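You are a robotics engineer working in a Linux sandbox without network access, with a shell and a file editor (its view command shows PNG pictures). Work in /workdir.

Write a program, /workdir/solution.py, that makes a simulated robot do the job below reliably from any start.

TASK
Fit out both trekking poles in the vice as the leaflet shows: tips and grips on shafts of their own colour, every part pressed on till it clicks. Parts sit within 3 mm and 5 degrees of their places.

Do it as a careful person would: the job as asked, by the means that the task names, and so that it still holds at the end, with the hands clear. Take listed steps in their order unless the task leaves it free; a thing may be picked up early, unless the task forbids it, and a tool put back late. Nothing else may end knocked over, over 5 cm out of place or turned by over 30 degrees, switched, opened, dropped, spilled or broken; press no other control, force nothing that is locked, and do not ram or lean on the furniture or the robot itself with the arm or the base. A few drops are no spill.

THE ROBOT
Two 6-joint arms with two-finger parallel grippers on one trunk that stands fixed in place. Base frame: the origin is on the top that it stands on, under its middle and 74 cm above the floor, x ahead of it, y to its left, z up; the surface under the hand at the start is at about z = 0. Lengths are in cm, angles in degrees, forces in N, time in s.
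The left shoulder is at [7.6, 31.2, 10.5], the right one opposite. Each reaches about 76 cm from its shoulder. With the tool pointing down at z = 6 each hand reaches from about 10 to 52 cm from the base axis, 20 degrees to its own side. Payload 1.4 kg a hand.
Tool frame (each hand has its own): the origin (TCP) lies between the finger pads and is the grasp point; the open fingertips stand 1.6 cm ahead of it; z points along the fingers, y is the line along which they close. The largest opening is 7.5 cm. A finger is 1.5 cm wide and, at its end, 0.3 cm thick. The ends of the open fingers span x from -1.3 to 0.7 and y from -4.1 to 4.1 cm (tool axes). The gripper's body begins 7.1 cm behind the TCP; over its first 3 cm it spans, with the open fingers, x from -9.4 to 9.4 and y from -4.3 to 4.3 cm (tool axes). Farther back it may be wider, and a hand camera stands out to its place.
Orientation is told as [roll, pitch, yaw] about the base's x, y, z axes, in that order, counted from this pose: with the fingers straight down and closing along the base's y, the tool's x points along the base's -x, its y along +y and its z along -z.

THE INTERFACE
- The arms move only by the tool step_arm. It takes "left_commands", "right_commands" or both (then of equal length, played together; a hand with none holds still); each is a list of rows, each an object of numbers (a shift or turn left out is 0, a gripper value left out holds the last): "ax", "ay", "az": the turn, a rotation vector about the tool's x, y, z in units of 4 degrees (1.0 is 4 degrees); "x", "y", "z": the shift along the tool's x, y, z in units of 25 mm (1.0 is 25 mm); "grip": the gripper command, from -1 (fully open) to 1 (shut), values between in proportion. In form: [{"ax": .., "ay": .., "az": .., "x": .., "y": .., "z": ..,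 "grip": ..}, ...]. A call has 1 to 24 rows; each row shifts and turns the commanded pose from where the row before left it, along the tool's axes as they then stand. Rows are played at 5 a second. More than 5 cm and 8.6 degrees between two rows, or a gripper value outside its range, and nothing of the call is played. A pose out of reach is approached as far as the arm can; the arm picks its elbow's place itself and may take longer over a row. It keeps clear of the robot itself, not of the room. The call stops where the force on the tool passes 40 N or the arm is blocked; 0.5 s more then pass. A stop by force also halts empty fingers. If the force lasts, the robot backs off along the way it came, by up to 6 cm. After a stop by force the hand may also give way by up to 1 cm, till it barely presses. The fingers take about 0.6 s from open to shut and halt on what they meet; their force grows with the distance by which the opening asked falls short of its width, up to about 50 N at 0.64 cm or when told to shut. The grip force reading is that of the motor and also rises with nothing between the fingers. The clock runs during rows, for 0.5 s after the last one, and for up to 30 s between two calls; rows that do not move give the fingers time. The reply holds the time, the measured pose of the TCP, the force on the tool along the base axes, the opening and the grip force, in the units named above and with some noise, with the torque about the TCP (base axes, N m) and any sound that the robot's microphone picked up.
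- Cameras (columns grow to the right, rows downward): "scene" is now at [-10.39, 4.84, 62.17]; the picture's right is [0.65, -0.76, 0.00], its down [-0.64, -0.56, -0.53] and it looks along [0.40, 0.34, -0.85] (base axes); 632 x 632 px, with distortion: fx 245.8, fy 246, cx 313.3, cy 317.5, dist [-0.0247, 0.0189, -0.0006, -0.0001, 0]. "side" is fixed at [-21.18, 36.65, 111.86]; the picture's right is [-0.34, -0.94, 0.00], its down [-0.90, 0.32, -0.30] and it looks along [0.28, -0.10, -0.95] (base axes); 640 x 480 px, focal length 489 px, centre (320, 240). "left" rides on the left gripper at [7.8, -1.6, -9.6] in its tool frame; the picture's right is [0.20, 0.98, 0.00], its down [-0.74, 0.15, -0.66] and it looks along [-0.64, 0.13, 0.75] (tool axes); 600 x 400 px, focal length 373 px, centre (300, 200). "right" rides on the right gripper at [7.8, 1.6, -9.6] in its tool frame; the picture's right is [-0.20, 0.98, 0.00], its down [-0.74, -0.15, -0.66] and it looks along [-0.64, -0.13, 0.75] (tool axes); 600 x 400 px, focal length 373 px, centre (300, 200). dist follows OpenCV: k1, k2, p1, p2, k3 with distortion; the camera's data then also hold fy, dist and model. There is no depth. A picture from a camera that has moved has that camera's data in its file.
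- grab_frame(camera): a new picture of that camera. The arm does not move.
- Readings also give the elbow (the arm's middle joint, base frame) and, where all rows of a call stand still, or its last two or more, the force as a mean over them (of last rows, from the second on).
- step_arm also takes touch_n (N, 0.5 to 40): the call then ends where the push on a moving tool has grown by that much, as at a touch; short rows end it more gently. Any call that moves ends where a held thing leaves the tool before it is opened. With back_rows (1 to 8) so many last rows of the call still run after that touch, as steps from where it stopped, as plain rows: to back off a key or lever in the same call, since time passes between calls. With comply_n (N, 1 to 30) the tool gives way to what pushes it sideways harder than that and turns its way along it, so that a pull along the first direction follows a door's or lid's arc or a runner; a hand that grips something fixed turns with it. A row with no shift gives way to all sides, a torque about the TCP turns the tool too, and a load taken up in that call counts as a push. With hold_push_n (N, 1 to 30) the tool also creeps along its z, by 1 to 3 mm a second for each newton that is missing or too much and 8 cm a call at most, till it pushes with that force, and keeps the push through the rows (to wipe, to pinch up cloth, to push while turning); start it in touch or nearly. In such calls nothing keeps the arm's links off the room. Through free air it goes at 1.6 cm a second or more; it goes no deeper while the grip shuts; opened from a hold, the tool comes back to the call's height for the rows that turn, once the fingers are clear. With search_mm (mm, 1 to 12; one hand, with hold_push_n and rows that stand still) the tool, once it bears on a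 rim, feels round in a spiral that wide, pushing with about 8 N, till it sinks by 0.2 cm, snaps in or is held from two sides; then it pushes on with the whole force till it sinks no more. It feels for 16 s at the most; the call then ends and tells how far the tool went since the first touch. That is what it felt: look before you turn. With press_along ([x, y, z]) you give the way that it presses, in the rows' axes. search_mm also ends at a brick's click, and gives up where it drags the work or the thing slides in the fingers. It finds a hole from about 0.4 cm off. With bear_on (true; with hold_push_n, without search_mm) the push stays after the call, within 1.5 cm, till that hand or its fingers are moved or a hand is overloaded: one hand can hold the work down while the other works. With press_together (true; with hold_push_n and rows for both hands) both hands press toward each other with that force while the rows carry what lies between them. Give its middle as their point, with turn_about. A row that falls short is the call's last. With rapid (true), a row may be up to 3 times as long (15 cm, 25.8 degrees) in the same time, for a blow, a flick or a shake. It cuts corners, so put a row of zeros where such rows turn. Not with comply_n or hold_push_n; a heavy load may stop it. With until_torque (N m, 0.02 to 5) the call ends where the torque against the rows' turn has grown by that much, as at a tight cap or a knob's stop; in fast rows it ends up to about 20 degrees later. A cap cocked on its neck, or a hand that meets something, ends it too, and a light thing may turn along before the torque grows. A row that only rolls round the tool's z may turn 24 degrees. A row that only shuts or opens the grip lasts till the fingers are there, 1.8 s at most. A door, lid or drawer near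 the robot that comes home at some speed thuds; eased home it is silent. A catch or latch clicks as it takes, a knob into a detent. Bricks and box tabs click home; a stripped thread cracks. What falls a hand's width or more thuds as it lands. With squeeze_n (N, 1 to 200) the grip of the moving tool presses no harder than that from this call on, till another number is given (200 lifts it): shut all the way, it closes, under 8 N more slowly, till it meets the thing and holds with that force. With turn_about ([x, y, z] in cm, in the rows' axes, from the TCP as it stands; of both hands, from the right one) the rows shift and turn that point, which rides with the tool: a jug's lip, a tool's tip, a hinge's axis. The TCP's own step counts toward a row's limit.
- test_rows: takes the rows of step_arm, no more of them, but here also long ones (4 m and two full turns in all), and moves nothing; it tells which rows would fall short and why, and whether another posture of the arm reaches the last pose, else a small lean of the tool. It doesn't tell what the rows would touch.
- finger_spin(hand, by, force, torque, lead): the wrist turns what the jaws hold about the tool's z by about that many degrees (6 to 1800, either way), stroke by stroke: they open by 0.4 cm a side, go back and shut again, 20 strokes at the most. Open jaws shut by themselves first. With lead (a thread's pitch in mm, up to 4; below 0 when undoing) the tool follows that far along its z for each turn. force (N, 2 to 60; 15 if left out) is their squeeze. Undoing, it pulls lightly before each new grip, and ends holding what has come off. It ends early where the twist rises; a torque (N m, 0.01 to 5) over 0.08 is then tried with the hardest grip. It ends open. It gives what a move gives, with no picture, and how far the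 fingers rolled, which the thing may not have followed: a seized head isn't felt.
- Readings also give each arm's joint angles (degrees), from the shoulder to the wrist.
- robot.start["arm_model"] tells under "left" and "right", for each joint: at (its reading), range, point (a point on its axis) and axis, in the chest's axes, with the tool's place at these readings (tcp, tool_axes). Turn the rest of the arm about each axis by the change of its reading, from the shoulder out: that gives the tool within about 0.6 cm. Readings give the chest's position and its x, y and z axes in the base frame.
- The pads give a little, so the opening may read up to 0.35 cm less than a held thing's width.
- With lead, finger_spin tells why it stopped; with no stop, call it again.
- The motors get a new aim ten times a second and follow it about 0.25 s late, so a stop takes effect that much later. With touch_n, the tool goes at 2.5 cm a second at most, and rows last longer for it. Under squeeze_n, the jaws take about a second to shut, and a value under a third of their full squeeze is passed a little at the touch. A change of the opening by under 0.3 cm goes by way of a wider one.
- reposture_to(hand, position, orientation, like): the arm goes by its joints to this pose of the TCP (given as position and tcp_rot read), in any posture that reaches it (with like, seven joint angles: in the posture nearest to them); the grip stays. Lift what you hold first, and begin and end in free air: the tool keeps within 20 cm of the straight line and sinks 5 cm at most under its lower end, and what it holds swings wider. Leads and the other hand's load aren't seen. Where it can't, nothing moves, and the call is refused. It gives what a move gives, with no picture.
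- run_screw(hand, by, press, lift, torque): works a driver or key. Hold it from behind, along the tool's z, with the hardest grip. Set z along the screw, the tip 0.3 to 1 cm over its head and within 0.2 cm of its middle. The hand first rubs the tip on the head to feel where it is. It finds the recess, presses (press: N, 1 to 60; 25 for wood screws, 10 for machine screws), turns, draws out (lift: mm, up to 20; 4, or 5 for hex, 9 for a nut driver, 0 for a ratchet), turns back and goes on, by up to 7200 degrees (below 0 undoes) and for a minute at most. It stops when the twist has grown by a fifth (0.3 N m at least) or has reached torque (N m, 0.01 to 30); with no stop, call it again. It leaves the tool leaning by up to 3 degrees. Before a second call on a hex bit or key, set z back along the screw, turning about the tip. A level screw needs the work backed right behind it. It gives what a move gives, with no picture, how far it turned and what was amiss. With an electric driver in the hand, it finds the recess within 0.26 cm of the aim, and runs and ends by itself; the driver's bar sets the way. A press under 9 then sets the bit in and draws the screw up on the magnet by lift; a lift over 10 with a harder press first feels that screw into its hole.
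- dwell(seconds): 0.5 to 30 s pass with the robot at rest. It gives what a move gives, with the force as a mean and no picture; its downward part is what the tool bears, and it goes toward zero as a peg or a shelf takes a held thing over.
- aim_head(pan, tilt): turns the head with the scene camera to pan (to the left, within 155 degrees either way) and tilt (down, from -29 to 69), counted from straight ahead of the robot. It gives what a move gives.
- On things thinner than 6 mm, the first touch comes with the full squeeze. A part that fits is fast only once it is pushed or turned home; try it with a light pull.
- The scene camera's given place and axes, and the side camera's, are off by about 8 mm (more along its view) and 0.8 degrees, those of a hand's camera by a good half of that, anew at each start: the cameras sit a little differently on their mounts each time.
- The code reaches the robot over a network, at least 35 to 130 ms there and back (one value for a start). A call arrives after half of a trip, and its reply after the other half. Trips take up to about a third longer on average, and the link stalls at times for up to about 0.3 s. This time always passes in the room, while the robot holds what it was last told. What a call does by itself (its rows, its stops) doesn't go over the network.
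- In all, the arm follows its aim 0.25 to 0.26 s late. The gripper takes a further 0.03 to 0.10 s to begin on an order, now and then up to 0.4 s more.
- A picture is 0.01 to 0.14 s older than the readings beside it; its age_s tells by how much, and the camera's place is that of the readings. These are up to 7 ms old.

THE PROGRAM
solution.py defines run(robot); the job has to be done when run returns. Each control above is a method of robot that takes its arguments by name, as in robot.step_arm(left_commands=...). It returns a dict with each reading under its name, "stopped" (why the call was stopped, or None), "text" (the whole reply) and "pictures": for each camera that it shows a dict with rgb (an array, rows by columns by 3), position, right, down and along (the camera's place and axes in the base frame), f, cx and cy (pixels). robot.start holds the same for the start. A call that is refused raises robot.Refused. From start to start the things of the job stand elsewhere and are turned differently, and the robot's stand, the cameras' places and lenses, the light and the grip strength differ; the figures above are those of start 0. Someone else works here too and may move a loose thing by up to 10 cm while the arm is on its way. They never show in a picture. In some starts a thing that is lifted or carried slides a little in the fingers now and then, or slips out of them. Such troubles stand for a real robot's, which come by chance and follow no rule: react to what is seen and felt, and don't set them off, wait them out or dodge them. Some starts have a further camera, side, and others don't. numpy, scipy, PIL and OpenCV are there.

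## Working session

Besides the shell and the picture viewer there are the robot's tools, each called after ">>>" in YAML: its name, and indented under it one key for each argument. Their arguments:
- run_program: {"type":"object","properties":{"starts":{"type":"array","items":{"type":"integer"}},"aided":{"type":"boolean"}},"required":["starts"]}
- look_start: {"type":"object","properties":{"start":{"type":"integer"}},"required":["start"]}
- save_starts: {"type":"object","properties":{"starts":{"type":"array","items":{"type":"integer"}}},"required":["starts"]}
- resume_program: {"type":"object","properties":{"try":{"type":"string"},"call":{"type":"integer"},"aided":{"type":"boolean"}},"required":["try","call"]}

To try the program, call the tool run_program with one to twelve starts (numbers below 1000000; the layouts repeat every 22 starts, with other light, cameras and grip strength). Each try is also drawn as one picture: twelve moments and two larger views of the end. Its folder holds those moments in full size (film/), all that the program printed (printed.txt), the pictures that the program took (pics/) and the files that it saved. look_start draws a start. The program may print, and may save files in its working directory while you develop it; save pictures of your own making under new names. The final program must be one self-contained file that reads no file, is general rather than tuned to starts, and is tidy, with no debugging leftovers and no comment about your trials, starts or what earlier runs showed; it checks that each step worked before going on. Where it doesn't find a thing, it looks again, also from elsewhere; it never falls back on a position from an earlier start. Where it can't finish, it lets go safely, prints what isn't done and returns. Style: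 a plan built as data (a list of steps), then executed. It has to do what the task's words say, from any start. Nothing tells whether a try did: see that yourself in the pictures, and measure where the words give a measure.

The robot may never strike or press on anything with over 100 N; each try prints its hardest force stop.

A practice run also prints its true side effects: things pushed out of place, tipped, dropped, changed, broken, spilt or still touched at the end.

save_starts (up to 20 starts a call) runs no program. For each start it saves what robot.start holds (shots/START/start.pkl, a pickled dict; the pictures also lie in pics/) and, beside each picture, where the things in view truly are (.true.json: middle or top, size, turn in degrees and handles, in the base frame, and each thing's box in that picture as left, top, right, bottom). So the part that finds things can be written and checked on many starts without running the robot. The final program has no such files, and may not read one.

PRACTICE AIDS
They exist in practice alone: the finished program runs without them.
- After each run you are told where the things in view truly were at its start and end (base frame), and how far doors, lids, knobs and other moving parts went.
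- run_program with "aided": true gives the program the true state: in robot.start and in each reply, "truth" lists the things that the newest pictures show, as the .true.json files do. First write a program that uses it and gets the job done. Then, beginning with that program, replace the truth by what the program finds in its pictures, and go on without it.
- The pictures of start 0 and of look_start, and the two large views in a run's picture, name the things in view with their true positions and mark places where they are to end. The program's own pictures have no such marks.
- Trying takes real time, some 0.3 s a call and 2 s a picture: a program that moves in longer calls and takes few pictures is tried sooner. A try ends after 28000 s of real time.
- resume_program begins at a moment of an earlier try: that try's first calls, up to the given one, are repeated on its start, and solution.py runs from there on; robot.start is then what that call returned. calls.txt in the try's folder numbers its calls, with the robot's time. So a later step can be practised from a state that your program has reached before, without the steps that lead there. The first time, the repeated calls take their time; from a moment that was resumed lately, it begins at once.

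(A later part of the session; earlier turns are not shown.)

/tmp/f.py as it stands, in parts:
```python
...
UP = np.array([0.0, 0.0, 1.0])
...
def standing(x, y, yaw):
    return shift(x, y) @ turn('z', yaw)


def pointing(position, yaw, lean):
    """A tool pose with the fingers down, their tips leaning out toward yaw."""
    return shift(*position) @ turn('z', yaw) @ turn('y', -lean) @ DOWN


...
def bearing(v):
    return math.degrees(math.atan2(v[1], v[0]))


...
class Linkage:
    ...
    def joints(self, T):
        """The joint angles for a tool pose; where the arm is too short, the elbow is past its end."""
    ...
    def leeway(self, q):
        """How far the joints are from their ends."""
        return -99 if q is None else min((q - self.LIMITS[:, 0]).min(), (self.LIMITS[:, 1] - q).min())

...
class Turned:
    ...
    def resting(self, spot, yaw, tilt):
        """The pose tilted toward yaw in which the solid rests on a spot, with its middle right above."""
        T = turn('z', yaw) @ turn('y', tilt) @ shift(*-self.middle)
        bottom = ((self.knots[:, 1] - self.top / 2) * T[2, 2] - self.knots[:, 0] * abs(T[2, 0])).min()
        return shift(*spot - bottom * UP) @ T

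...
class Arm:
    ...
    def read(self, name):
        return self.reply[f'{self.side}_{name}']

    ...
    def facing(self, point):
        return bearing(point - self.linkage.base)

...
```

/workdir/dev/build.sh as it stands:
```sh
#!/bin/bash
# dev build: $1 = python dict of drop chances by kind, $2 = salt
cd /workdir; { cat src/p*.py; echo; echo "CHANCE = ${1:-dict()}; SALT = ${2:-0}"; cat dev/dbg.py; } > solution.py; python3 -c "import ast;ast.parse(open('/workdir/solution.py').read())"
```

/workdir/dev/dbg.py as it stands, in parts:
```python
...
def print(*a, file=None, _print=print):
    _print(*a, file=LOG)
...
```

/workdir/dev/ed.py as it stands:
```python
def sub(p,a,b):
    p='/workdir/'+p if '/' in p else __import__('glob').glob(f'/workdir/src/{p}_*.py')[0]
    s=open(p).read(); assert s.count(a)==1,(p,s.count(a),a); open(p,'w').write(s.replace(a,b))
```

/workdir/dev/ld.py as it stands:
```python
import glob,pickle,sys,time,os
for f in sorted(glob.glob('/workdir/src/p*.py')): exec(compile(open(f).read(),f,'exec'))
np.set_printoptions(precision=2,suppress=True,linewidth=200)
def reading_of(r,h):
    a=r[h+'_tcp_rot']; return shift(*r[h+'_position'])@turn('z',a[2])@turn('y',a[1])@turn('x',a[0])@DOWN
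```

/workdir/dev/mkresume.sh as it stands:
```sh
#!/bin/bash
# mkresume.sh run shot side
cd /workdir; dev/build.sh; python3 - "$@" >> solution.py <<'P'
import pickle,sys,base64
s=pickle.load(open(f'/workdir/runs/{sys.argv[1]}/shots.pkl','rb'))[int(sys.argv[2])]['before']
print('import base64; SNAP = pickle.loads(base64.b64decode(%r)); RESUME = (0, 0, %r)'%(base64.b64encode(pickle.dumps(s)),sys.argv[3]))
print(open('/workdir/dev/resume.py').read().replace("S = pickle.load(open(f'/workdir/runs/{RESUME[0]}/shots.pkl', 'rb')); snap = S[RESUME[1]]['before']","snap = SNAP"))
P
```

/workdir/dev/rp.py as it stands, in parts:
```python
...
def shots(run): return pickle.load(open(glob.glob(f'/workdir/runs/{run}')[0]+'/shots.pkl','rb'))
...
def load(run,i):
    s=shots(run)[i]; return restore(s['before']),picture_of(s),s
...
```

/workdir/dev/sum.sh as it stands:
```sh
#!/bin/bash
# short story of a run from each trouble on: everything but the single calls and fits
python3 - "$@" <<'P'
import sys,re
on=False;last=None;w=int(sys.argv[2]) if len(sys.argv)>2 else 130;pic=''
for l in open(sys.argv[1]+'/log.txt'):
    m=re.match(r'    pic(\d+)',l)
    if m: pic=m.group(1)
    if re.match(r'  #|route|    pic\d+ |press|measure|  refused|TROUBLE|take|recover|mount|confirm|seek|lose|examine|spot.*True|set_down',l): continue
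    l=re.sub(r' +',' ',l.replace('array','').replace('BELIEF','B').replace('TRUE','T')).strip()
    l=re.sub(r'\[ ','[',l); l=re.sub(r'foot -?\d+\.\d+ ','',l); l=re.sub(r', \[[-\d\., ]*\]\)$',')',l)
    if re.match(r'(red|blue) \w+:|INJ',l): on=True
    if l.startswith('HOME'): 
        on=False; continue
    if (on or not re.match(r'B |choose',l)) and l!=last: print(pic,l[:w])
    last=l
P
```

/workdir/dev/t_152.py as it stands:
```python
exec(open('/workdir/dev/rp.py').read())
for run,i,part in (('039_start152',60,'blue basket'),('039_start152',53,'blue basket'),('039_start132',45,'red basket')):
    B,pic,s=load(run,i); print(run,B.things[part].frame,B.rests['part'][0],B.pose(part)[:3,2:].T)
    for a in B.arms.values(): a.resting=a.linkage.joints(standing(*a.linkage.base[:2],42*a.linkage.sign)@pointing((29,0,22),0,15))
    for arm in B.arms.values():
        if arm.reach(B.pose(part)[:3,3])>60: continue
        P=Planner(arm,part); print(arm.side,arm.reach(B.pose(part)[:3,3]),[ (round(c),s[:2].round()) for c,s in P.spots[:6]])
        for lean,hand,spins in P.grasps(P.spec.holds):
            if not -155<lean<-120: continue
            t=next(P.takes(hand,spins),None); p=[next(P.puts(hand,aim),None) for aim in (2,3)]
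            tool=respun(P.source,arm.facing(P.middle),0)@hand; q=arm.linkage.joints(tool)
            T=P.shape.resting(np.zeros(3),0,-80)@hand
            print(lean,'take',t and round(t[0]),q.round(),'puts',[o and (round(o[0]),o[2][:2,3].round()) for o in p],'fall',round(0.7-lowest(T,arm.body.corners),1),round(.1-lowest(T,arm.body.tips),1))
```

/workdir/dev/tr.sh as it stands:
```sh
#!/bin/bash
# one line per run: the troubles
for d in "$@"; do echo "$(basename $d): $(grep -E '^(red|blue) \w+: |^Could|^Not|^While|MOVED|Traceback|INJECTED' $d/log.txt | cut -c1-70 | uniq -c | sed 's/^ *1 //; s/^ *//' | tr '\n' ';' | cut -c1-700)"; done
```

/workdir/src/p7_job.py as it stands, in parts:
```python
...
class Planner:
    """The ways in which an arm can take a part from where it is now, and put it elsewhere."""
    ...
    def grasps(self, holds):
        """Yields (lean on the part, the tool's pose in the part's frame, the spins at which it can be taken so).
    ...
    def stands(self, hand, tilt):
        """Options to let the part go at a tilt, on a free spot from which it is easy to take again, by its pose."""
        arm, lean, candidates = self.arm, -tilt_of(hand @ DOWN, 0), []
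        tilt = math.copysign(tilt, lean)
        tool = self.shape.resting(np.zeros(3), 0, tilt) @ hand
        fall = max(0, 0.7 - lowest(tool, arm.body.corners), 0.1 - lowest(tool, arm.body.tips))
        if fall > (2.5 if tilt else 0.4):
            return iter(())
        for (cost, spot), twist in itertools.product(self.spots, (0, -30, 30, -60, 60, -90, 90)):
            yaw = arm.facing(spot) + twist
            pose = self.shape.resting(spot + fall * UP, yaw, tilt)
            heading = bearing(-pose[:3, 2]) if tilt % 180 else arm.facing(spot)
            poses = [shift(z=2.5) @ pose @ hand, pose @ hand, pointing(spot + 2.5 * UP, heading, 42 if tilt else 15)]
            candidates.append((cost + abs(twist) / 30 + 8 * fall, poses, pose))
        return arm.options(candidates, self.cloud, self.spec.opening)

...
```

```bash
cd /workdir && cat > dev/t_152b.py <<'E'
exec(open('/workdir/dev/rp.py').read())
B,pic,s=load('039_start152',60); part='blue basket'; arm=B.arms['right']
for a in B.arms.values(): a.resting=a.linkage.joints(standing(*a.linkage.base[:2],42*a.linkage.sign)@pointing((29,0,22),0,15))
P=Planner(arm,part); print([(s[:2].round().tolist()) for c,s in P.spots])
hand={l:h for l,h,_ in P.grasps(P.spec.holds)}[-135]
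for spot in (P.spots[0][1],np.array([20.,-74,0])):
  for twist in (0,30,60,90,-30,-60,-90,110,-110):
    pose=P.shape.resting(spot+1.7*UP,arm.facing(spot)+twist,-80); heading=bearing(-pose[:3,2])
    T=[pose@hand,pointing(spot+2.5*UP,heading,42)]; Q=[arm.linkage.joints(t) for t in T]
    print(twist,Q[0].round(),round(arm.linkage.leeway(Q[0])),Q[1].round(),round(arm.linkage.leeway(Q[1])))
for run,i,part,side in (('039_start152',60,'blue basket','right'),('039_start132',45,'red basket','left')):
  B,pic,s=load(run,i); arm=B.arms[side]
  for a in B.arms.values(): a.resting=a.linkage.joints(standing(*a.linkage.base[:2],42*a.linkage.sign)@pointing((29,0,22),0,15))
  P=Planner(arm,part); H={l:h for l,h,_ in P.grasps(P.spec.holds)}
  for tilt in (80,83,86,89):
    print(run,tilt,[(l,(lambda o:o and round(o[0]))(next(P.stands(H[l],tilt),None))) for l in (-145,-140,-135)])
E
OMP_NUM_THREADS=1 python3 dev/t_152b.py; grep -h -A22 "choose blue basket right lean -135" runs/039_start143/log.txt | grep -E "choose|#|set_down" | cut -c1-120 | tail -4;  grep -A14 "set_down blue basket" runs/039_start143/log.txt | grep -E "#|BELIEF" | cut -c1-150| head -7
```

```text
[[25.0, -63.0], [25.0, -66.0], [24.0, -36.0], [28.0, -66.0], [24.0, -33.0], [24.0, -39.0], [25.0, -69.0], [24.0, -51.0], [6.0, -12.0], [21.0, -54.0], [28.0, -69.0], [24.0, -54.0], [25.0, -60.0], [24.0, -42.0], [25.0, -57.0], [31.0, -69.0], [22.0, -72.0], [34.0, -69.0], [25.0, -72.0], [22.0, -57.0], [24.0, -48.0], [39.0, -21.0], [28.0, -72.0], [39.0, -24.0]]
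0 [-60.  86.  14. 136.  90.   0.] -48 [-60.   3. 133.   2.  90.  -0.] 42
30 [-51.  85.  14. 134. 107. -12.] -46 [-68.   7. 128.  10.  66. -29.] 47
60 [-43.  84.  14. 129. 123. -27.] -41 [-72.  17. 113.  35.  51. -66.] 49
90 [-36.  50.  78.  83. 138. -51.] 5 [ -72.   32.   90.   68.   49. -106.] 12
-30 [-70.  85.  14. 134.  73.  12.] -46 [-53.   7. 128.  10. 114.  29.] 47
-60 [-78.  84.  14. 129.  57.  27.] -41 [-49.  17. 113.  35. 129.  66.] 49
-90 [-85.  50.  78.  83.  42.  51.] 5 [-49.  32.  90.  68. 131. 106.] 12
110 [-33.  33. 106.  51. 144. -78.] 34 [ -71.   41.   75.   88.   55. -128.] -10
-110 [-88.  33. 106.  51.  36.  78.] 34 [-50.  41.  75.  88. 125. 128.] -10
0 [-72.  86.  14. 135.  90.   0.] -47 [-72.  20. 112.   6.  90.   0.] 63
30 [-64.  86.  14. 133. 108. -13.] -45 [-78.  23. 106.  14.  67. -28.] 65
60 [-57.  85.  14. 127. 125. -30.] -39 [-82.  33.  88.  41.  51. -63.] 47
90 [-52.  74.  31. 102. 140. -57.] -14 [ -82.   52.   56.   81.   49. -103.] 7
-30 [-80.  86.  14. 133.  72.  13.] -45 [-67.  23. 106.  14. 113.  28.] 65
-60 [-88.  85.  14. 127.  55.  30.] -39 [-63.  33.  88.  41. 129.  63.] 47
-90 [-93.  74.  31. 102.  40.  57.] -14 [-63.  52.  56.  81. 131. 103.] 7
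110 [-50.  46.  83.  54. 145. -87.] 31 [ -81.   74.   14.  115.   54. -126.] -27
-110 [-94.  46.  83.  54.  35.  87.] 31 [-64.  74.  14. 115. 126. 126.] -27
039_start152 80 [(-145, None), (-140, None), (-135, None)]
039_start152 83 [(-145, None), (-140, None), (-135, 44)]
039_start152 86 [(-145, None), (-140, None), (-135, 34)]
039_start152 89 [(-145, None), (-140, 41), (-135, 24)]
039_start132 80 [(-145, None), (-140, None), (-135, None)]
039_start132 83 [(-145, None), (-140, None), (-135, None)]
039_start132 86 [(-145, None), (-140, None), (-135, 47)]
039_start132 89 [(-145, None), (-140, 52), (-135, 25)]
  #209 t=254 L 7 rows   [27.79  9.69 15.99] F [ 0.2  1.2 -0.2] w 4.97 55.0 
  #210 t=259 L 22 rows   [33.83 27.92 15.88] F [-1.1 -1.1 -1.3] w 4.97 54.9 
  #211 t=264 L 22 rows   [28.92 47.83 15.96] F [1.  1.6 1. ] w 4.97 54.7 
  #212 t=267 L 14 rows   [29.17 47.43  7.24] F [ 0.5  0.2 -0.7] w 4.97 54.8 
  #214 t=270 L 10 rows {'touch_n': 12}  [28.97 47.76  5.42] F [-0.2 -2.2  0.4] w 4.97 54.9 
  #215 t=271 L 4 rows {'touch_n': 6}  [29.12 47.67  4.74] F [ 1.  -0.3  0.6] w 4.97 54.9 
  #216 t=272 L 1 rows  grip -0.71 [29.1  47.68  4.72] F [-0.1 -0.6  0.7] w 6.38 0.1 
```

```bash
cd /workdir && python3 - <<'E'
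exec(open('dev/ed.py').read())
sub('p7','''        tilt = math.copysign(tilt, lean)
''','''        lying, tilt = tilt in self.spec.rests and 0 < tilt < 180, math.copysign(tilt, lean)
''')
sub('p7','''(0, -30, 30, -60, 60, -90, 90)):
            yaw = arm''','''(0, -30, 30, -60, 60, -90, 90, -105, 105)):
            yaw = arm''')
sub('p7','''bearing(-pose[:3, 2]) if tilt % 180 else arm.facing(spot)''','''bearing(-pose[:3, 2]) if lying else arm.facing(spot)''')
E
OMP_NUM_THREADS=1 python3 dev/t_152.py | grep -E "^-13[05]|^039"; grep -n -B3 -A6 "^blue basket: it has slipped" runs/039_start152/log.txt | cut -c1-110; dev/mkresume.sh 039_start152 48 right; python3 - <<'E'
import pickle
s=pickle.load(open('/workdir/runs/039_start152/shots.pkl','rb'))[48]['before']; print([(n,f) for n,(f,_) in s['things'].items() if f in('lost','part')])
E
```

```text
039_start152 part base [[  0.    -0.01  -1.  ]
-135 take 13 [-61.   2. 139.  -6.  90.  -0.] puts [(42, array([ 27., -66.])), (19, array([ 25., -63.]))] fall 1.7 -1.7
-130 take None [-61.   0. 144. -15.  90.  -0.] puts [(34, array([ 24., -63.])), (32, array([ 25., -63.]))] fall 0.8 -1.6
039_start152 part base [[ -0.     0.    -1.  ]
-135 take 11 [-42. -15. 152.  -2.  90.   0.] puts [(42, array([ 27., -66.])), (19, array([ 25., -63.]))] fall 1.7 -1.7
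-130 take None [-42. -17. 157. -10.  90.   0.] puts [(34, array([ 24., -63.])), (32, array([ 25., -63.]))] fall 0.8 -1.6
039_start132 part base [[-0.    0.   -1.  ]
-135 take 13 [-70.  20. 116.  -1.  90.  -0.] puts [(41, array([27., 68.])), (20, array([19., 71.]))] fall 1.7 -1.7
-130 take None [-70.  19. 122. -10.  90.  -0.] puts [(33, array([27., 68.])), (33, array([19., 71.]))] fall 0.8 -1.6
321-INJECTED DROP at row 0
322-  #183 t=241 R 3 rows  grip -0.72 [ 18.83 -42.39  19.63] F [ 0.3 -1.   0.5] w 6.46 0.1 {'stopped': 'the he
323-TROUBLE in mount it has slipped out of the fingers
324:blue basket: it has slipped out of the fingers
325-recover blue basket
326-lose blue basket
327-lift 3
328-  #184 t=244 R 11 rows {'touch_n': 20}  [ 18.89 -42.24  22.75] F [-0.7  0.2 -0.6] w 6.46 0.1 
329-route [22.75 22.  ]
330-take blue basket
[('blue basket', 'lost')]
```

>>> resume_program:
  try: "039_start152"
  call: 184
  aided: true

```text
start 152: the program ran to its end; ended at 591 s after 301 calls; force stops 0; side effects: none; picture: runs/040_start152/film.png
truly, at the start (base frame, cm): red pole tip middle [21.9, 3.3, 4.6], turned -105.0 degrees; mud basket middle [28.7, 7.7, 1.8], turned -105.0 degrees; rubber foot middle [22.5, 9.3, 2.8], turned -105.0 degrees; red pole grip middle [28.2, 1.6, 7.0], turned -105.0 degrees; grip cap middle [16.9, 7.2, 2.0], turned -105.0 degrees; blue pole tip middle [2.4, -53.8, 4.6], turned -87.0 degrees; mud basket middle [8.2, -59.5, 1.8], turned -87.0 degrees; rubber foot middle [1.7, -59.8, 2.8], turned -87.0 degrees; blue pole grip middle [8.9, -53.4, 7.0], turned -87.0 degrees; grip cap middle [-3.3, -56.5, 2.0], turned -87.0 degrees; leaflet middle [39.9, -33.2, 13.3], turned -82.0 degrees; left peg board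 middle [23.6, 5.9, 1.3], turned -105.0 degrees; right peg board middle [3.6, -56.7, 1.3], turned -87.0 degrees
truly, at the end (base frame, cm): red pole tip middle [16.0, -13.5, 9.5], turned -167.0 degrees; mud basket middle [16.0, -13.5, 7.9], turned -85.0 degrees; rubber foot middle [16.1, -13.5, 12.5], turned -106.0 degrees; red pole grip middle [16.0, -22.5, 10.5], turned -123.0 degrees; grip cap middle [16.0, -22.5, 16.5], turned -148.0 degrees; blue pole tip middle [16.0, -31.5, 9.4], turned 92.0 degrees; mud basket middle [16.0, -31.5, 7.8], turned -21.0 degrees; rubber foot middle [15.9, -31.5, 12.4], turned -24.0 degrees; blue pole grip middle [16.0, -40.5, 10.5], turned -50.0 degrees; grip cap middle [16.0, -40.5, 16.5], turned -46.0 degrees; leaflet middle [39.9, -33.2, 13.3], turned -82.0 degrees; left peg board middle [23.7, 5.9, 1.3], turned -105.0 degrees; right peg board middle [3.6, -56.7, 1.3], turned -87.0 degrees
```

```bash
cd /workdir && dev/tr.sh runs/040*; dev/sum.sh runs/040_start152 110 | grep basket | head -12; grep -E "BELIEF blue basket|choose blue basket" runs/040_start152/log.txt | cut -c1-130 | head; cat src/p*.py > solution.py; cp solution.py dev/final_v12.py; python3 dev/lint.py solution.py | grep -v shadows; awk 'length>120' solution.py; diff <(cat dev/src_v11/p*.py) solution.py
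```

```text
040_start152: blue cap: it is not where it should be;
    BELIEF blue basket [ 29.02 -50.68   0.89] foot 1.69 tilt 179.9 TRUE ([28.7, -51.0, 0.8], 180, [0.0, 1.6])
choose blue basket right lean -135 hold -0.2 twist 49 roll 0
    BELIEF blue basket [ 29.04 -50.74   3.74] foot 4.54 tilt 179.7 TRUE ([28.6, -51.1, 3.6], 179, [2.8, 4.5])
    BELIEF blue basket [ 27.42 -65.72   4.14] foot 4.00 tilt 79.8 TRUE ([23.1, -68.5, 0.8], 0, [0.0, 1.6])
    BELIEF blue basket [ 23.47 -68.2    0.86] foot 0.06 tilt 0.4 TRUE ([23.1, -68.5, 0.8], 0, [0.0, 1.6])
choose blue basket right lean 10 hold 2.0 twist 0 roll 0
    BELIEF blue basket [ 23.43 -68.34   3.57] foot 2.77 tilt 0.9 TRUE ([23.1, -68.6, 3.5], 1, [2.6, 4.3])
    BELIEF blue basket [ 16.2  -31.27   7.81] foot 7.01 tilt 0.1 TRUE ([16.0, -31.5, 7.8], 0, [7.0, 8.6])
850c850,851
<     # What may look like a paint, in shade, in gloss or in print.
---
>     # How a paint may look, and what else may look so, in shade, in gloss or in print.
>     LOOKS = {'red': ('red',), 'blue': ('blue',), 'black': ('black', 'grey'), 'grey': ('grey',)}
864c865
<         # The flanks of the vice lie in shade, as dark as the robot.
---
>         # The flanks of the vice lie in shade, as dark as the robot; the foot of the leaflet is as blank as the table.
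865a867
>         paints[(paints == PAINT['paper']) & (heights < 3)] = PAINT['table']
874,878c876,882
<         own = self.unlike(tones, PAINT[shape.coat])
<         shows = seen & (own < 3) & (own < known - 1)
<         for paint in self.MIMICS[shape.coat]:
<             shows &= ~near.get(PAINT[paint], np.zeros_like(seen)) | self.flat & (shape.coat in COLOURS)
<         self.map[self.flat & (own > known + 1)], self.map[shows] = -1, 1
---
>         owns = {look: self.unlike(tones, PAINT[look]) for look in self.LOOKS[shape.coat]}
>         self.map[self.flat & (np.min([*owns.values()], 0) > known + 1)] = -1
>         for look, own in owns.items():
>             shows = seen & (own < 3) & (own < known - 1)
>             for paint in self.MIMICS[look]:
>                 shows &= ~near.get(PAINT[paint], np.zeros_like(seen)) | self.flat & (look in COLOURS)
>             self.map[shows] = 1
967a972,974
>     # However tight the work is, the hand stays this far from its own arm.
>     OWN_GAP = 1.2
> 
1107c1114,1115
<                 shares = np.min([self.room(q, cloud, opening)[:3] for q in path], 0) / (wanted, 2.2, 2.2)
---
>                 gaps = np.min([self.room(q, cloud, opening)[:3] for q in path], 0)
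>                 shares = gaps / (wanted, 2.2, 2.2)
1110c1118
<                 if shares.min() > 0.12:
---
>                 if shares.min() > 0.12 and gaps[1] > self.OWN_GAP:
1140a1149
>         least = 0, min(self.OWN_GAP - 0.2, *(room[1] for room in rooms)), 0, 0
1146c1155
<             return (room_at(*q) >= share * np.min(wanted, 0)).all()
---
>             return (room_at(*q) >= np.maximum(share * np.min(wanted, 0), least)).all()
1173a1183,1188
>     def lift(self, by):
>         """Draw the hand up gently from what is beside the fingers, unless that takes it too near its own arm."""
>         goal = self.raised(self.q, self.tool()[2, 3] + by)
>         if self.room(goal, self.obstacles())[1] > self.OWN_GAP:
>             self.glide(goal, 0.6, touch_n=20)
> 
1316c1331
<         tilt = math.copysign(tilt, lean)
---
>         lying, tilt = tilt in self.spec.rests and 0 < tilt < 180, math.copysign(tilt, lean)
1321c1336
<         for (cost, spot), twist in itertools.product(self.spots, (0, -30, 30, -60, 60, -90, 90)):
---
>         for (cost, spot), twist in itertools.product(self.spots, (0, -30, 30, -60, 60, -90, 90, -105, 105)):
1324c1339
<             heading = bearing(-pose[:3, 2]) if tilt % 180 else arm.facing(spot)
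---
>             heading = bearing(-pose[:3, 2]) if lying else arm.facing(spot)
1411a1427,1428
>             if (np.abs(seen[:2]) > seen[2] * np.array([0.75, 0.5])).any():
>                 continue
1546c1563,1564
<                 self.arm.open_to(7.5)
---
>                 if self.arm.room(self.arm.q, self.arm.obstacles(), 7.5)[0] > 1:
>                     self.arm.open_to(7.5)
1791c1809
<             arm.glide(arm.raised(arm.q, arm.tool()[2, 3] + 3), 0.6)
---
>             arm.lift(3)
```

>>> run_program:
  starts: [232,233,234,235,236,237,238,239,240,241,242,243]
  aided: false

```text
start 232: the program ran to its end; ended at 444 s after 399 calls; force stops 0; side effects: none; picture: runs/041_start232/film.png
truly, at the start (base frame, cm): red pole tip middle [8.7, 52.9, 4.6], turned -71.0 degrees; mud basket middle [12.0, 60.4, 1.8], turned -71.0 degrees; rubber foot middle [5.8, 58.3, 2.8], turned -71.0 degrees; red pole grip middle [14.8, 55.0, 7.0], turned -71.0 degrees; grip cap middle [2.4, 53.4, 2.0], turned -71.0 degrees; blue pole tip middle [15.3, -8.0, 4.6], turned -89.0 degrees; mud basket middle [20.8, -14.0, 1.8], turned -89.0 degrees; rubber foot middle [14.3, -14.0, 2.8], turned -89.0 degrees; blue pole grip middle [21.8, -7.9, 7.0], turned -89.0 degrees; grip cap middle [9.5, -10.6, 2.0], turned -89.0 degrees; leaflet middle [40.8, 21.5, 13.3], turned -105.0 degrees; right peg board middle [16.3, -11.0, 1.3], turned -89.0 degrees; left peg board middle [8.6, 56.1, 1.3], turned -71.0 degrees
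truly, at the end (base frame, cm): red pole tip middle [16.0, 36.5, 9.4], turned 180.0 degrees; mud basket middle [16.0, 36.5, 7.8], turned -91.0 degrees; rubber foot middle [16.1, 36.5, 12.4], turned -131.0 degrees; red pole grip middle [16.0, 27.5, 10.5], turned -142.0 degrees; grip cap middle [16.0, 27.5, 16.5], turned 177.0 degrees; blue pole tip middle [16.0, 18.5, 9.4], turned -5.0 degrees; mud basket middle [16.0, 18.5, 7.8], turned -74.0 degrees; rubber foot middle [16.0, 18.4, 12.4], turned -65.0 degrees; blue pole grip middle [16.0, 9.5, 10.5], turned -127.0 degrees; grip cap middle [16.0, 9.5, 16.5], turned -68.0 degrees; left peg board middle [8.6, 56.1, 1.3], turned -71.0 degrees; leaflet middle [40.8, 21.5, 13.3], turned -105.0 degrees; right peg board middle [16.3, -11.0, 1.3], turned -89.0 degrees
Both poles are fitted out.

start 233: the program ran to its end; ended at 623 s after 525 calls; force stops 0; side effects: none; picture: runs/041_start233/film.png
truly, at the start (base frame, cm): red pole tip middle [8.7, 49.3, 4.6], turned -72.0 degrees; mud basket middle [12.1, 56.7, 1.8], turned -72.0 degrees; rubber foot middle [5.9, 54.7, 2.8], turned -72.0 degrees; red pole grip middle [14.9, 51.3, 7.0], turned -72.0 degrees; grip cap middle [2.4, 49.9, 2.0], turned -72.0 degrees; blue pole tip middle [18.7, -5.8, 4.6], turned -98.0 degrees; mud basket middle [23.3, -12.6, 1.8], turned -98.0 degrees; rubber foot middle [16.9, -11.6, 2.8], turned -98.0 degrees; blue pole grip middle [25.2, -6.8, 7.0], turned -98.0 degrees; grip cap middle [12.6, -7.5, 2.0], turned -98.0 degrees; leaflet middle [43.6, 35.7, 13.3], turned -105.0 degrees; right peg board middle [19.3, -8.9, 1.3], turned -98.0 degrees; left peg board middle [8.8, 52.5, 1.3], turned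 -72.0 degrees
truly, at the end (base frame, cm): red pole tip middle [16.0, 36.5, 9.4], turned -178.0 degrees; mud basket middle [16.0, 36.5, 7.8], turned -98.0 degrees; rubber foot middle [16.0, 36.5, 12.4], turned 109.0 degrees; red pole grip middle [16.0, 27.5, 10.5], turned -142.0 degrees; grip cap middle [16.0, 27.5, 16.5], turned 144.0 degrees; blue pole tip middle [16.0, 18.5, 9.4], turned -5.0 degrees; mud basket middle [16.0, 18.5, 7.8], turned -131.0 degrees; rubber foot middle [16.0, 18.5, 12.4], turned -71.0 degrees; blue pole grip middle [16.0, 9.5, 10.5], turned -99.0 degrees; grip cap middle [16.0, 9.5, 16.5], turned -82.0 degrees; left peg board middle [8.7, 52.5, 1.3], turned -72.0 degrees; leaflet middle [43.6, 35.7, 13.3], turned -105.0 degrees
blue basket: it has slipped out of the fingers
red foot: it has slipped out of the fingers
Both poles are fitted out.

start 234: the program ran to its end; ended at 568 s after 461 calls; force stops 0; side effects: none; picture: runs/041_start234/film.png
truly, at the start (base frame, cm): red pole tip middle [17.6, 0.1, 4.6], turned -72.0 degrees; mud basket middle [21.0, 7.5, 1.8], turned -72.0 degrees; rubber foot middle [14.8, 5.5, 2.8], turned -72.0 degrees; red pole grip middle [23.8, 2.1, 7.0], turned -72.0 degrees; grip cap middle [11.3, 0.7, 2.0], turned -72.0 degrees; blue pole tip middle [3.4, -54.4, 4.6], turned -94.0 degrees; mud basket middle [8.4, -60.9, 1.8], turned -94.0 degrees; rubber foot middle [1.9, -60.4, 2.8], turned -94.0 degrees; blue pole grip middle [9.9, -54.9, 7.0], turned -94.0 degrees; grip cap middle [-2.6, -56.5, 2.0], turned -94.0 degrees; leaflet middle [42.3, -37.6, 13.3], turned -106.0 degrees; left peg board middle [17.6, 3.2, 1.3], turned -72.0 degrees; right peg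 board middle [4.2, -57.5, 1.3], turned -94.0 degrees
truly, at the end (base frame, cm): red pole tip middle [16.1, -13.5, 9.5], turned -167.0 degrees; mud basket middle [16.0, -13.5, 7.9], turned -88.0 degrees; rubber foot middle [16.1, -13.4, 12.5], turned -89.0 degrees; red pole grip middle [16.0, -22.5, 10.5], turned -96.0 degrees; grip cap middle [16.0, -22.5, 16.5], turned -122.0 degrees; blue pole tip middle [16.0, -31.5, 9.4], turned -7.0 degrees; mud basket middle [16.0, -31.5, 7.8], turned -24.0 degrees; rubber foot middle [16.0, -31.5, 12.4], turned -26.0 degrees; blue pole grip middle [16.0, -40.5, 10.5], turned -60.0 degrees; grip cap middle [16.0, -40.5, 16.5], turned -32.0 degrees; leaflet middle [42.3, -37.6, 13.3], turned -106.0 degrees; left peg board middle [17.6, 3.2, 1.3], turned -72.0 degrees; right peg board middle [4.2, -57.5, 1.3], turned -94.0 degrees
blue foot: it did not click
Both poles are fitted out.

start 235: the program ran to its end; ended at 502 s after 416 calls; force stops 0; side effects: none; picture: runs/041_start235/film.png
truly, at the start (base frame, cm): red pole tip middle [21.7, 13.8, 4.6], turned -98.0 degrees; mud basket middle [28.0, 19.0, 1.8], turned -98.0 degrees; rubber foot middle [21.5, 19.9, 2.8], turned -98.0 degrees; red pole grip middle [28.1, 13.0, 7.0], turned -98.0 degrees; grip cap middle [16.3, 17.1, 2.0], turned -98.0 degrees; blue pole tip middle [3.1, -46.5, 4.6], turned -81.0 degrees; mud basket middle [9.4, -51.5, 1.8], turned -81.0 degrees; rubber foot middle [3.0, -52.5, 2.8], turned -81.0 degrees; blue pole grip middle [9.5, -45.5, 7.0], turned -81.0 degrees; grip cap middle [-2.3, -49.8, 2.0], turned -81.0 degrees; leaflet middle [39.0, -28.0, 13.3], turned -81.0 degrees; left peg board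 middle [23.1, 16.7, 1.3], turned -98.0 degrees; right peg board middle [4.5, -49.3, 1.3], turned -81.0 degrees
truly, at the end (base frame, cm): red pole tip middle [16.0, -3.5, 9.4], turned -21.0 degrees; mud basket middle [16.0, -3.5, 7.8], turned 145.0 degrees; rubber foot middle [16.0, -3.6, 12.4], turned -94.0 degrees; red pole grip middle [16.0, -12.5, 10.5], turned -100.0 degrees; grip cap middle [16.0, -12.5, 16.5], turned 177.0 degrees; blue pole tip middle [16.0, -21.5, 9.4], turned 165.0 degrees; mud basket middle [16.0, -21.5, 7.8], turned 5.0 degrees; rubber foot middle [16.0, -21.5, 12.4], turned 30.0 degrees; blue pole grip middle [16.0, -30.5, 10.5], turned -13.0 degrees; grip cap middle [16.0, -30.5, 16.5], turned 50.0 degrees; leaflet middle [39.0, -28.0, 13.3], turned -81.0 degrees; left peg board middle [23.1, 16.7, 1.3], turned -98.0 degrees; right peg board middle [4.5, -49.2, 1.3], turned -81.0 degrees
red grip: the red cap has been moved
Both poles are fitted out.

start 236: the program ran to its end; ended at 464 s after 399 calls; force stops 0; side effects: none; picture: runs/041_start236/film.png
truly, at the start (base frame, cm): red pole tip middle [13.5, 8.1, 4.6], turned -87.0 degrees; mud basket middle [18.7, 14.3, 1.8], turned -87.0 degrees; rubber foot middle [12.2, 14.0, 2.8], turned -87.0 degrees; red pole grip middle [20.0, 8.4, 7.0], turned -87.0 degrees; grip cap middle [7.6, 10.3, 2.0], turned -87.0 degrees; blue pole tip middle [4.6, -45.7, 4.6], turned -106.0 degrees; mud basket middle [8.2, -53.0, 1.8], turned -106.0 degrees; rubber foot middle [1.9, -51.1, 2.8], turned -106.0 degrees; blue pole grip middle [10.8, -47.5, 7.0], turned -106.0 degrees; grip cap middle [-1.7, -46.4, 2.0], turned -106.0 degrees; leaflet middle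 [40.1, -8.1, 13.3], turned -87.0 degrees; left peg board middle [14.3, 11.1, 1.3], turned -87.0 degrees; right peg board middle [4.7, -48.8, 1.3], turned -106.0 degrees
truly, at the end (base frame, cm): red pole tip middle [16.0, -3.5, 9.5], turned -20.0 degrees; mud basket middle [16.0, -3.5, 7.9], turned -85.0 degrees; rubber foot middle [16.0, -3.4, 12.5], turned -94.0 degrees; red pole grip middle [16.0, -12.5, 10.5], turned -84.0 degrees; grip cap middle [16.0, -12.5, 16.5], turned -123.0 degrees; blue pole tip middle [16.0, -21.5, 9.4], turned 72.0 degrees; mud basket middle [16.0, -21.5, 7.8], turned 1.0 degrees; rubber foot middle [16.0, -21.5, 12.4], turned 23.0 degrees; blue pole grip middle [16.0, -30.5, 10.5], turned -53.0 degrees; grip cap middle [16.0, -30.5, 16.5], turned 36.0 degrees; leaflet middle [40.1, -8.1, 13.3], turned -87.0 degrees; right peg board middle [4.7, -48.9, 1.3], turned -106.0 degrees; left peg board middle [14.3, 11.1, 1.3], turned -87.0 degrees
Both poles are fitted out.

start 237: the program ran to its end; ended at 448 s after 384 calls; force stops 0; side effects: none; picture: runs/041_start237/film.png
truly, at the start (base frame, cm): red pole tip middle [14.3, 10.8, 4.6], turned -100.0 degrees; mud basket middle [20.8, 15.8, 1.8], turned -100.0 degrees; rubber foot middle [14.4, 16.9, 2.8], turned -100.0 degrees; red pole grip middle [20.7, 9.7, 7.0], turned -100.0 degrees; grip cap middle [9.1, 14.3, 2.0], turned -100.0 degrees; blue pole tip middle [9.7, -47.4, 4.6], turned -94.0 degrees; mud basket middle [14.8, -53.8, 1.8], turned -94.0 degrees; rubber foot middle [8.3, -53.4, 2.8], turned -94.0 degrees; blue pole grip middle [16.2, -47.9, 7.0], turned -94.0 degrees; grip cap middle [3.7, -49.5, 2.0], turned -94.0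 degrees; leaflet middle [39.5, -21.1, 13.3], turned -83.0 degrees; right peg board middle [10.5, -50.5, 1.3], turned -94.0 degrees; left peg board middle [15.8, 13.6, 1.3], turned -100.0 degrees
truly, at the end (base frame, cm): red pole tip middle [16.0, -3.5, 9.4], turned -165.0 degrees; mud basket middle [16.0, -3.5, 7.8], turned -103.0 degrees; rubber foot middle [16.1, -3.4, 12.4], turned -97.0 degrees; red pole grip middle [16.0, -12.5, 10.5], turned -137.0 degrees; grip cap middle [16.0, -12.5, 16.5], turned -132.0 degrees; blue pole tip middle [16.0, -21.5, 9.4], turned 82.0 degrees; mud basket middle [16.0, -21.5, 7.8], turned 3.0 degrees; rubber foot middle [16.1, -21.5, 12.4], turned 25.0 degrees; blue pole grip middle [16.0, -30.5, 10.5], turned -65.0 degrees; grip cap middle [16.0, -30.5, 16.5], turned 28.0 degrees; leaflet middle [39.5, -21.1, 13.3], turned -83.0 degrees; left peg board middle [15.8, 13.6, 1.3], turned -100.0 degrees; right peg board middle [10.5, -50.5, 1.3], turned -94.0 degrees
Both poles are fitted out.

start 238: the program ran to its end; ended at 432 s after 387 calls; force stops 0; side effects: none; picture: runs/041_start238/film.png
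truly, at the start (base frame, cm): red pole tip middle [11.6, 10.5, 4.6], turned -100.0 degrees; mud basket middle [18.0, 15.5, 1.8], turned -100.0 degrees; rubber foot middle [11.6, 16.6, 2.8], turned -100.0 degrees; red pole grip middle [18.0, 9.4, 7.0], turned -100.0 degrees; grip cap middle [6.3, 14.0, 2.0], turned -100.0 degrees; blue pole tip middle [10.3, -47.1, 4.6], turned -80.0 degrees; mud basket middle [16.7, -52.1, 1.8], turned -80.0 degrees; rubber foot middle [10.3, -53.2, 2.8], turned -80.0 degrees; blue pole grip middle [16.7, -46.0, 7.0], turned -80.0 degrees; grip cap middle [5.0, -50.5, 2.0], turned -80.0 degrees; right peg board middle [11.8, -49.9, 1.3], turned -80.0 degrees; leaflet middle [41.8, -7.6, 13.3], turned -99.0 degrees; left peg board middle [13.1, 13.3, 1.3], turned -100.0 degrees
truly, at the end (base frame, cm): red pole tip middle [16.0, -3.5, 9.5], turned -155.0 degrees; mud basket middle [16.0, -3.5, 7.9], turned -106.0 degrees; rubber foot middle [16.1, -3.4, 12.5], turned -71.0 degrees; red pole grip middle [16.0, -12.5, 10.5], turned -105.0 degrees; grip cap middle [16.0, -12.5, 16.5], turned -143.0 degrees; blue pole tip middle [16.0, -21.5, 9.5], turned 80.0 degrees; mud basket middle [16.0, -21.5, 7.9], turned 4.0 degrees; rubber foot middle [16.1, -21.5, 12.5], turned 27.0 degrees; blue pole grip middle [16.0, -30.5, 10.5], turned -56.0 degrees; grip cap middle [16.0, -30.5, 16.5], turned 31.0 degrees; leaflet middle [41.8, -7.6, 13.3], turned -99.0 degrees; left peg board middle [13.1, 13.3, 1.3], turned -100.0 degrees; right peg board middle [11.8, -49.9, 1.3], turned -80.0 degrees
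Both poles are fitted out.

start 239: the program ran to its end; ended at 513 s after 441 calls; force stops 0; side effects: none; picture: runs/041_start239/film.png
truly, at the start (base frame, cm): red pole tip middle [4.8, 48.6, 4.6], turned -76.0 degrees; mud basket middle [8.7, 55.7, 1.8], turned -76.0 degrees; rubber foot middle [2.4, 54.1, 2.8], turned -76.0 degrees; red pole grip middle [11.1, 50.1, 7.0], turned -76.0 degrees; grip cap middle [-1.4, 49.6, 2.0], turned -76.0 degrees; blue pole tip middle [21.6, -5.5, 4.6], turned -93.0 degrees; mud basket middle [26.8, -11.7, 1.8], turned -93.0 degrees; rubber foot middle [20.3, -11.4, 2.8], turned -93.0 degrees; blue pole grip middle [28.1, -5.7, 7.0], turned -93.0 degrees; grip cap middle [15.7, -7.7, 2.0], turned -93.0 degrees; leaflet middle [44.5, 31.9, 13.3], turned -107.0 degrees; right peg board middle [22.5, -8.5, 1.3], turned -93.0 degrees; left peg board middle [5.1, 51.7, 1.3], turned -76.0 degrees
truly, at the end (base frame, cm): red pole tip middle [16.0, 36.5, 9.4], turned -164.0 degrees; mud basket middle [16.0, 36.5, 7.8], turned -91.0 degrees; rubber foot middle [15.9, 36.5, 12.4], turned -127.0 degrees; red pole grip middle [16.0, 27.5, 10.5], turned -138.0 degrees; grip cap middle [16.0, 27.5, 16.5], turned 145.0 degrees; blue pole tip middle [16.0, 18.5, 9.4], turned -5.0 degrees; mud basket middle [16.0, 18.5, 7.8], turned -78.0 degrees; rubber foot middle [16.0, 18.4, 12.4], turned -71.0 degrees; blue pole grip middle [16.0, 9.5, 10.5], turned -99.0 degrees; grip cap middle [16.0, 9.5, 16.5], turned -80.0 degrees; left peg board middle [5.1, 51.7, 1.3], turned -76.0 degrees; leaflet middle [44.5, 31.9, 13.3], turned -107.0 degrees
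red tip: it did not click
Both poles are fitted out.

start 240: the program ran to its end; ended at 465 s after 386 calls; force stops 0; side effects: none; picture: runs/041_start240/film.png
truly, at the start (base frame, cm): red pole tip middle [21.9, 3.3, 4.6], turned -105.0 degrees; mud basket middle [28.7, 7.7, 1.8], turned -105.0 degrees; rubber foot middle [22.5, 9.3, 2.8], turned -105.0 degrees; red pole grip middle [28.2, 1.6, 7.0], turned -105.0 degrees; grip cap middle [16.9, 7.2, 2.0], turned -105.0 degrees; blue pole tip middle [2.4, -53.8, 4.6], turned -87.0 degrees; mud basket middle [8.2, -59.5, 1.8], turned -87.0 degrees; rubber foot middle [1.7, -59.8, 2.8], turned -87.0 degrees; blue pole grip middle [8.9, -53.4, 7.0], turned -87.0 degrees; grip cap middle [-3.3, -56.5, 2.0], turned -87.0 degrees; leaflet middle [39.9, -33.2, 13.3], turned -82.0 degrees; left peg board middle [23.6, 5.9, 1.3], turned -105.0 degrees; right peg board middle [3.6, -56.7, 1.3], turned -87.0 degrees
truly, at the end (base frame, cm): red pole tip middle [16.0, -13.5, 9.4], turned -173.0 degrees; mud basket middle [16.0, -13.5, 7.8], turned -84.0 degrees; rubber foot middle [16.1, -13.4, 12.4], turned -107.0 degrees; red pole grip middle [16.0, -22.5, 10.5], turned -144.0 degrees; grip cap middle [16.0, -22.5, 16.5], turned -156.0 degrees; blue pole tip middle [16.0, -31.5, 9.4], turned 78.0 degrees; mud basket middle [16.0, -31.5, 7.9], turned -19.0 degrees; rubber foot middle [16.0, -31.5, 12.5], turned -27.0 degrees; blue pole grip middle [16.0, -40.5, 10.5], turned -66.0 degrees; grip cap middle [16.0, -40.5, 16.5], turned -27.0 degrees; leaflet middle [39.9, -33.2, 13.3], turned -82.0 degrees; left peg board middle [23.6, 5.9, 1.3], turned -105.0 degrees; right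 peg board middle [3.6, -56.7, 1.3], turned -87.0 degrees
Both poles are fitted out.

start 241: the program ran to its end; ended at 480 s after 405 calls; force stops 0; side effects: none; picture: runs/041_start241/film.png
truly, at the start (base frame, cm): red pole tip middle [26.3, 8.4, 4.6], turned -76.0 degrees; mud basket middle [30.3, 15.5, 1.8], turned -76.0 degrees; rubber foot middle [23.9, 14.0, 2.8], turned -76.0 degrees; red pole grip middle [32.6, 9.9, 7.0], turned -76.0 degrees; grip cap middle [20.1, 9.4, 2.0], turned -76.0 degrees; blue pole tip middle [5.6, -45.0, 4.6], turned -84.0 degrees; mud basket middle [11.7, -50.4, 1.8], turned -84.0 degrees; rubber foot middle [5.2, -51.0, 2.8], turned -84.0 degrees; blue pole grip middle [12.1, -44.3, 7.0], turned -84.0 degrees; grip cap middle [0.1, -48.0, 2.0], turned -84.0 degrees; leaflet middle [38.7, -24.4, 13.3], turned -81.0 degrees; left peg board middle [26.6, 11.5, 1.3], turned -76.0 degrees; right peg board middle [6.9, -47.9, 1.3], turned -84.0 degrees
truly, at the end (base frame, cm): red pole tip middle [16.0, -3.5, 9.4], turned -19.0 degrees; mud basket middle [16.0, -3.5, 7.8], turned 143.0 degrees; rubber foot middle [16.0, -3.5, 12.4], turned -75.0 degrees; red pole grip middle [16.0, -12.5, 10.5], turned -72.0 degrees; grip cap middle [16.0, -12.5, 16.5], turned -65.0 degrees; blue pole tip middle [16.0, -21.5, 9.5], turned 83.0 degrees; mud basket middle [16.0, -21.5, 7.9], turned 4.0 degrees; rubber foot middle [16.1, -21.5, 12.5], turned 29.0 degrees; blue pole grip middle [16.0, -30.5, 10.5], turned -19.0 degrees; grip cap middle [16.0, -30.5, 16.5], turned 50.0 degrees; leaflet middle [38.7, -24.4, 13.3], turned -81.0 degrees; left peg board middle [26.6, 11.5, 1.3], turned -76.0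 degrees; right peg board middle [6.9, -47.8, 1.3], turned -84.0 degrees
Both poles are fitted out.

start 242: the program ran to its end; ended at 655 s after 527 calls; force stops 0; side effects: none; picture: runs/041_start242/film.png
truly, at the start (base frame, cm): red pole tip middle [8.2, 52.4, 4.6], turned -105.0 degrees; mud basket middle [15.0, 56.8, 1.8], turned -105.0 degrees; rubber foot middle [8.8, 58.4, 2.8], turned -105.0 degrees; red pole grip middle [14.4, 50.7, 7.0], turned -105.0 degrees; grip cap middle [3.2, 56.3, 2.0], turned -105.0 degrees; blue pole tip middle [17.2, -1.8, 4.6], turned -70.0 degrees; mud basket middle [24.4, -5.6, 1.8], turned -70.0 degrees; rubber foot middle [18.3, -7.8, 2.8], turned -70.0 degrees; blue pole grip middle [23.3, 0.4, 7.0], turned -70.0 degrees; grip cap middle [12.6, -6.1, 2.0], turned -70.0 degrees; leaflet middle [37.2, 34.2, 13.3], turned -86.0 degrees; left peg board middle [9.9, 55.0, 1.3], turned -105.0 degrees; right peg board middle [19.2, -4.3, 1.3], turned -70.0 degrees
truly, at the end (base frame, cm): red pole tip middle [16.0, 36.5, 9.4], turned 121.0 degrees; mud basket middle [16.0, 36.5, 7.8], turned 14.0 degrees; rubber foot middle [16.0, 36.5, 12.4], turned -133.0 degrees; red pole grip middle [16.0, 27.5, 10.5], turned -159.0 degrees; grip cap middle [16.0, 27.5, 16.5], turned 145.0 degrees; blue pole tip middle [16.0, 18.4, 9.4], turned -7.0 degrees; mud basket middle [16.0, 18.5, 7.8], turned -84.0 degrees; rubber foot middle [16.0, 18.4, 12.4], turned -61.0 degrees; blue pole grip middle [16.0, 9.5, 10.5], turned -75.0 degrees; grip cap middle [16.0, 9.5, 16.5], turned -55.0 degrees; left peg board middle [9.9, 55.0, 1.3], turned -105.0 degrees; leaflet middle [37.2, 34.2, 13.3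], turned -86.0 degrees
red basket: it has slipped out of the fingers
Both poles are fitted out.

start 243: the program ran to its end; ended at 604 s after 498 calls; force stops 0; side effects: none; picture: runs/041_start243/film.png
truly, at the start (base frame, cm): red pole tip middle [17.3, 8.9, 4.6], turned -86.0 degrees; mud basket middle [22.4, 15.3, 1.8], turned -86.0 degrees; rubber foot middle [16.0, 14.8, 2.8], turned -86.0 degrees; red pole grip middle [23.8, 9.3, 7.0], turned -86.0 degrees; grip cap middle [11.4, 11.0, 2.0], turned -86.0 degrees; blue pole tip middle [23.5, -44.0, 4.6], turned -90.0 degrees; mud basket middle [29.0, -50.0, 1.8], turned -90.0 degrees; rubber foot middle [22.5, -50.0, 2.8], turned -90.0 degrees; blue pole grip middle [30.0, -44.0, 7.0], turned -90.0 degrees; grip cap middle [17.7, -46.5, 2.0], turned -90.0 degrees; right peg board middle [24.5, -47.0, 1.3], turned -90.0 degrees; left peg board middle [18.1, 12.0, 1.3], turned -86.0 degrees; leaflet middle [43.9, -7.2, 13.3], turned -83.0 degrees
truly, at the end (base frame, cm): red pole tip middle [16.0, -3.4, 9.4], turned -21.0 degrees; mud basket middle [16.0, -3.5, 7.9], turned -101.0 degrees; rubber foot middle [16.1, -3.3, 12.5], turned -99.0 degrees; red pole grip middle [16.0, -12.5, 10.5], turned -92.0 degrees; grip cap middle [16.0, -12.5, 16.5], turned -109.0 degrees; blue pole tip middle [16.0, -21.5, 9.5], turned 80.0 degrees; mud basket middle [16.0, -21.5, 7.9], turned 4.0 degrees; rubber foot middle [16.0, -21.5, 12.5], turned 4.0 degrees; blue pole grip middle [16.0, -30.5, 10.5], turned -97.0 degrees; grip cap middle [16.0, -30.5, 16.5], turned 0.0 degrees; right peg board middle [24.5, -47.0, 1.3], turned -90.0 degrees; left peg board middle [18.1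, 12.0, 1.3], turned -86.0 degrees; leaflet middle [43.9, -7.2, 13.3], turned -83.0 degrees
red basket: the red foot has been moved
blue grip: it has slipped out of the fingers
blue cap: it has slipped out of the fingers
Both poles are fitted out.
```

```bash
cd /workdir && cmp solution.py dev/final_v12.py && echo same && python3 -m py_compile solution.py && echo compiles && wc -l solution.py && ls runs | tail -15 && ls runs/041_start243
```

```text
same
compiles
1878 solution.py
039_start145
039_start152
040_start152
041_start232
041_start233
041_start234
041_start235
041_start236
041_start237
041_start238
041_start239
041_start240
041_start241
041_start242
041_start243
calls.txt
film
film.png
pics
printed.txt
solution.py
```

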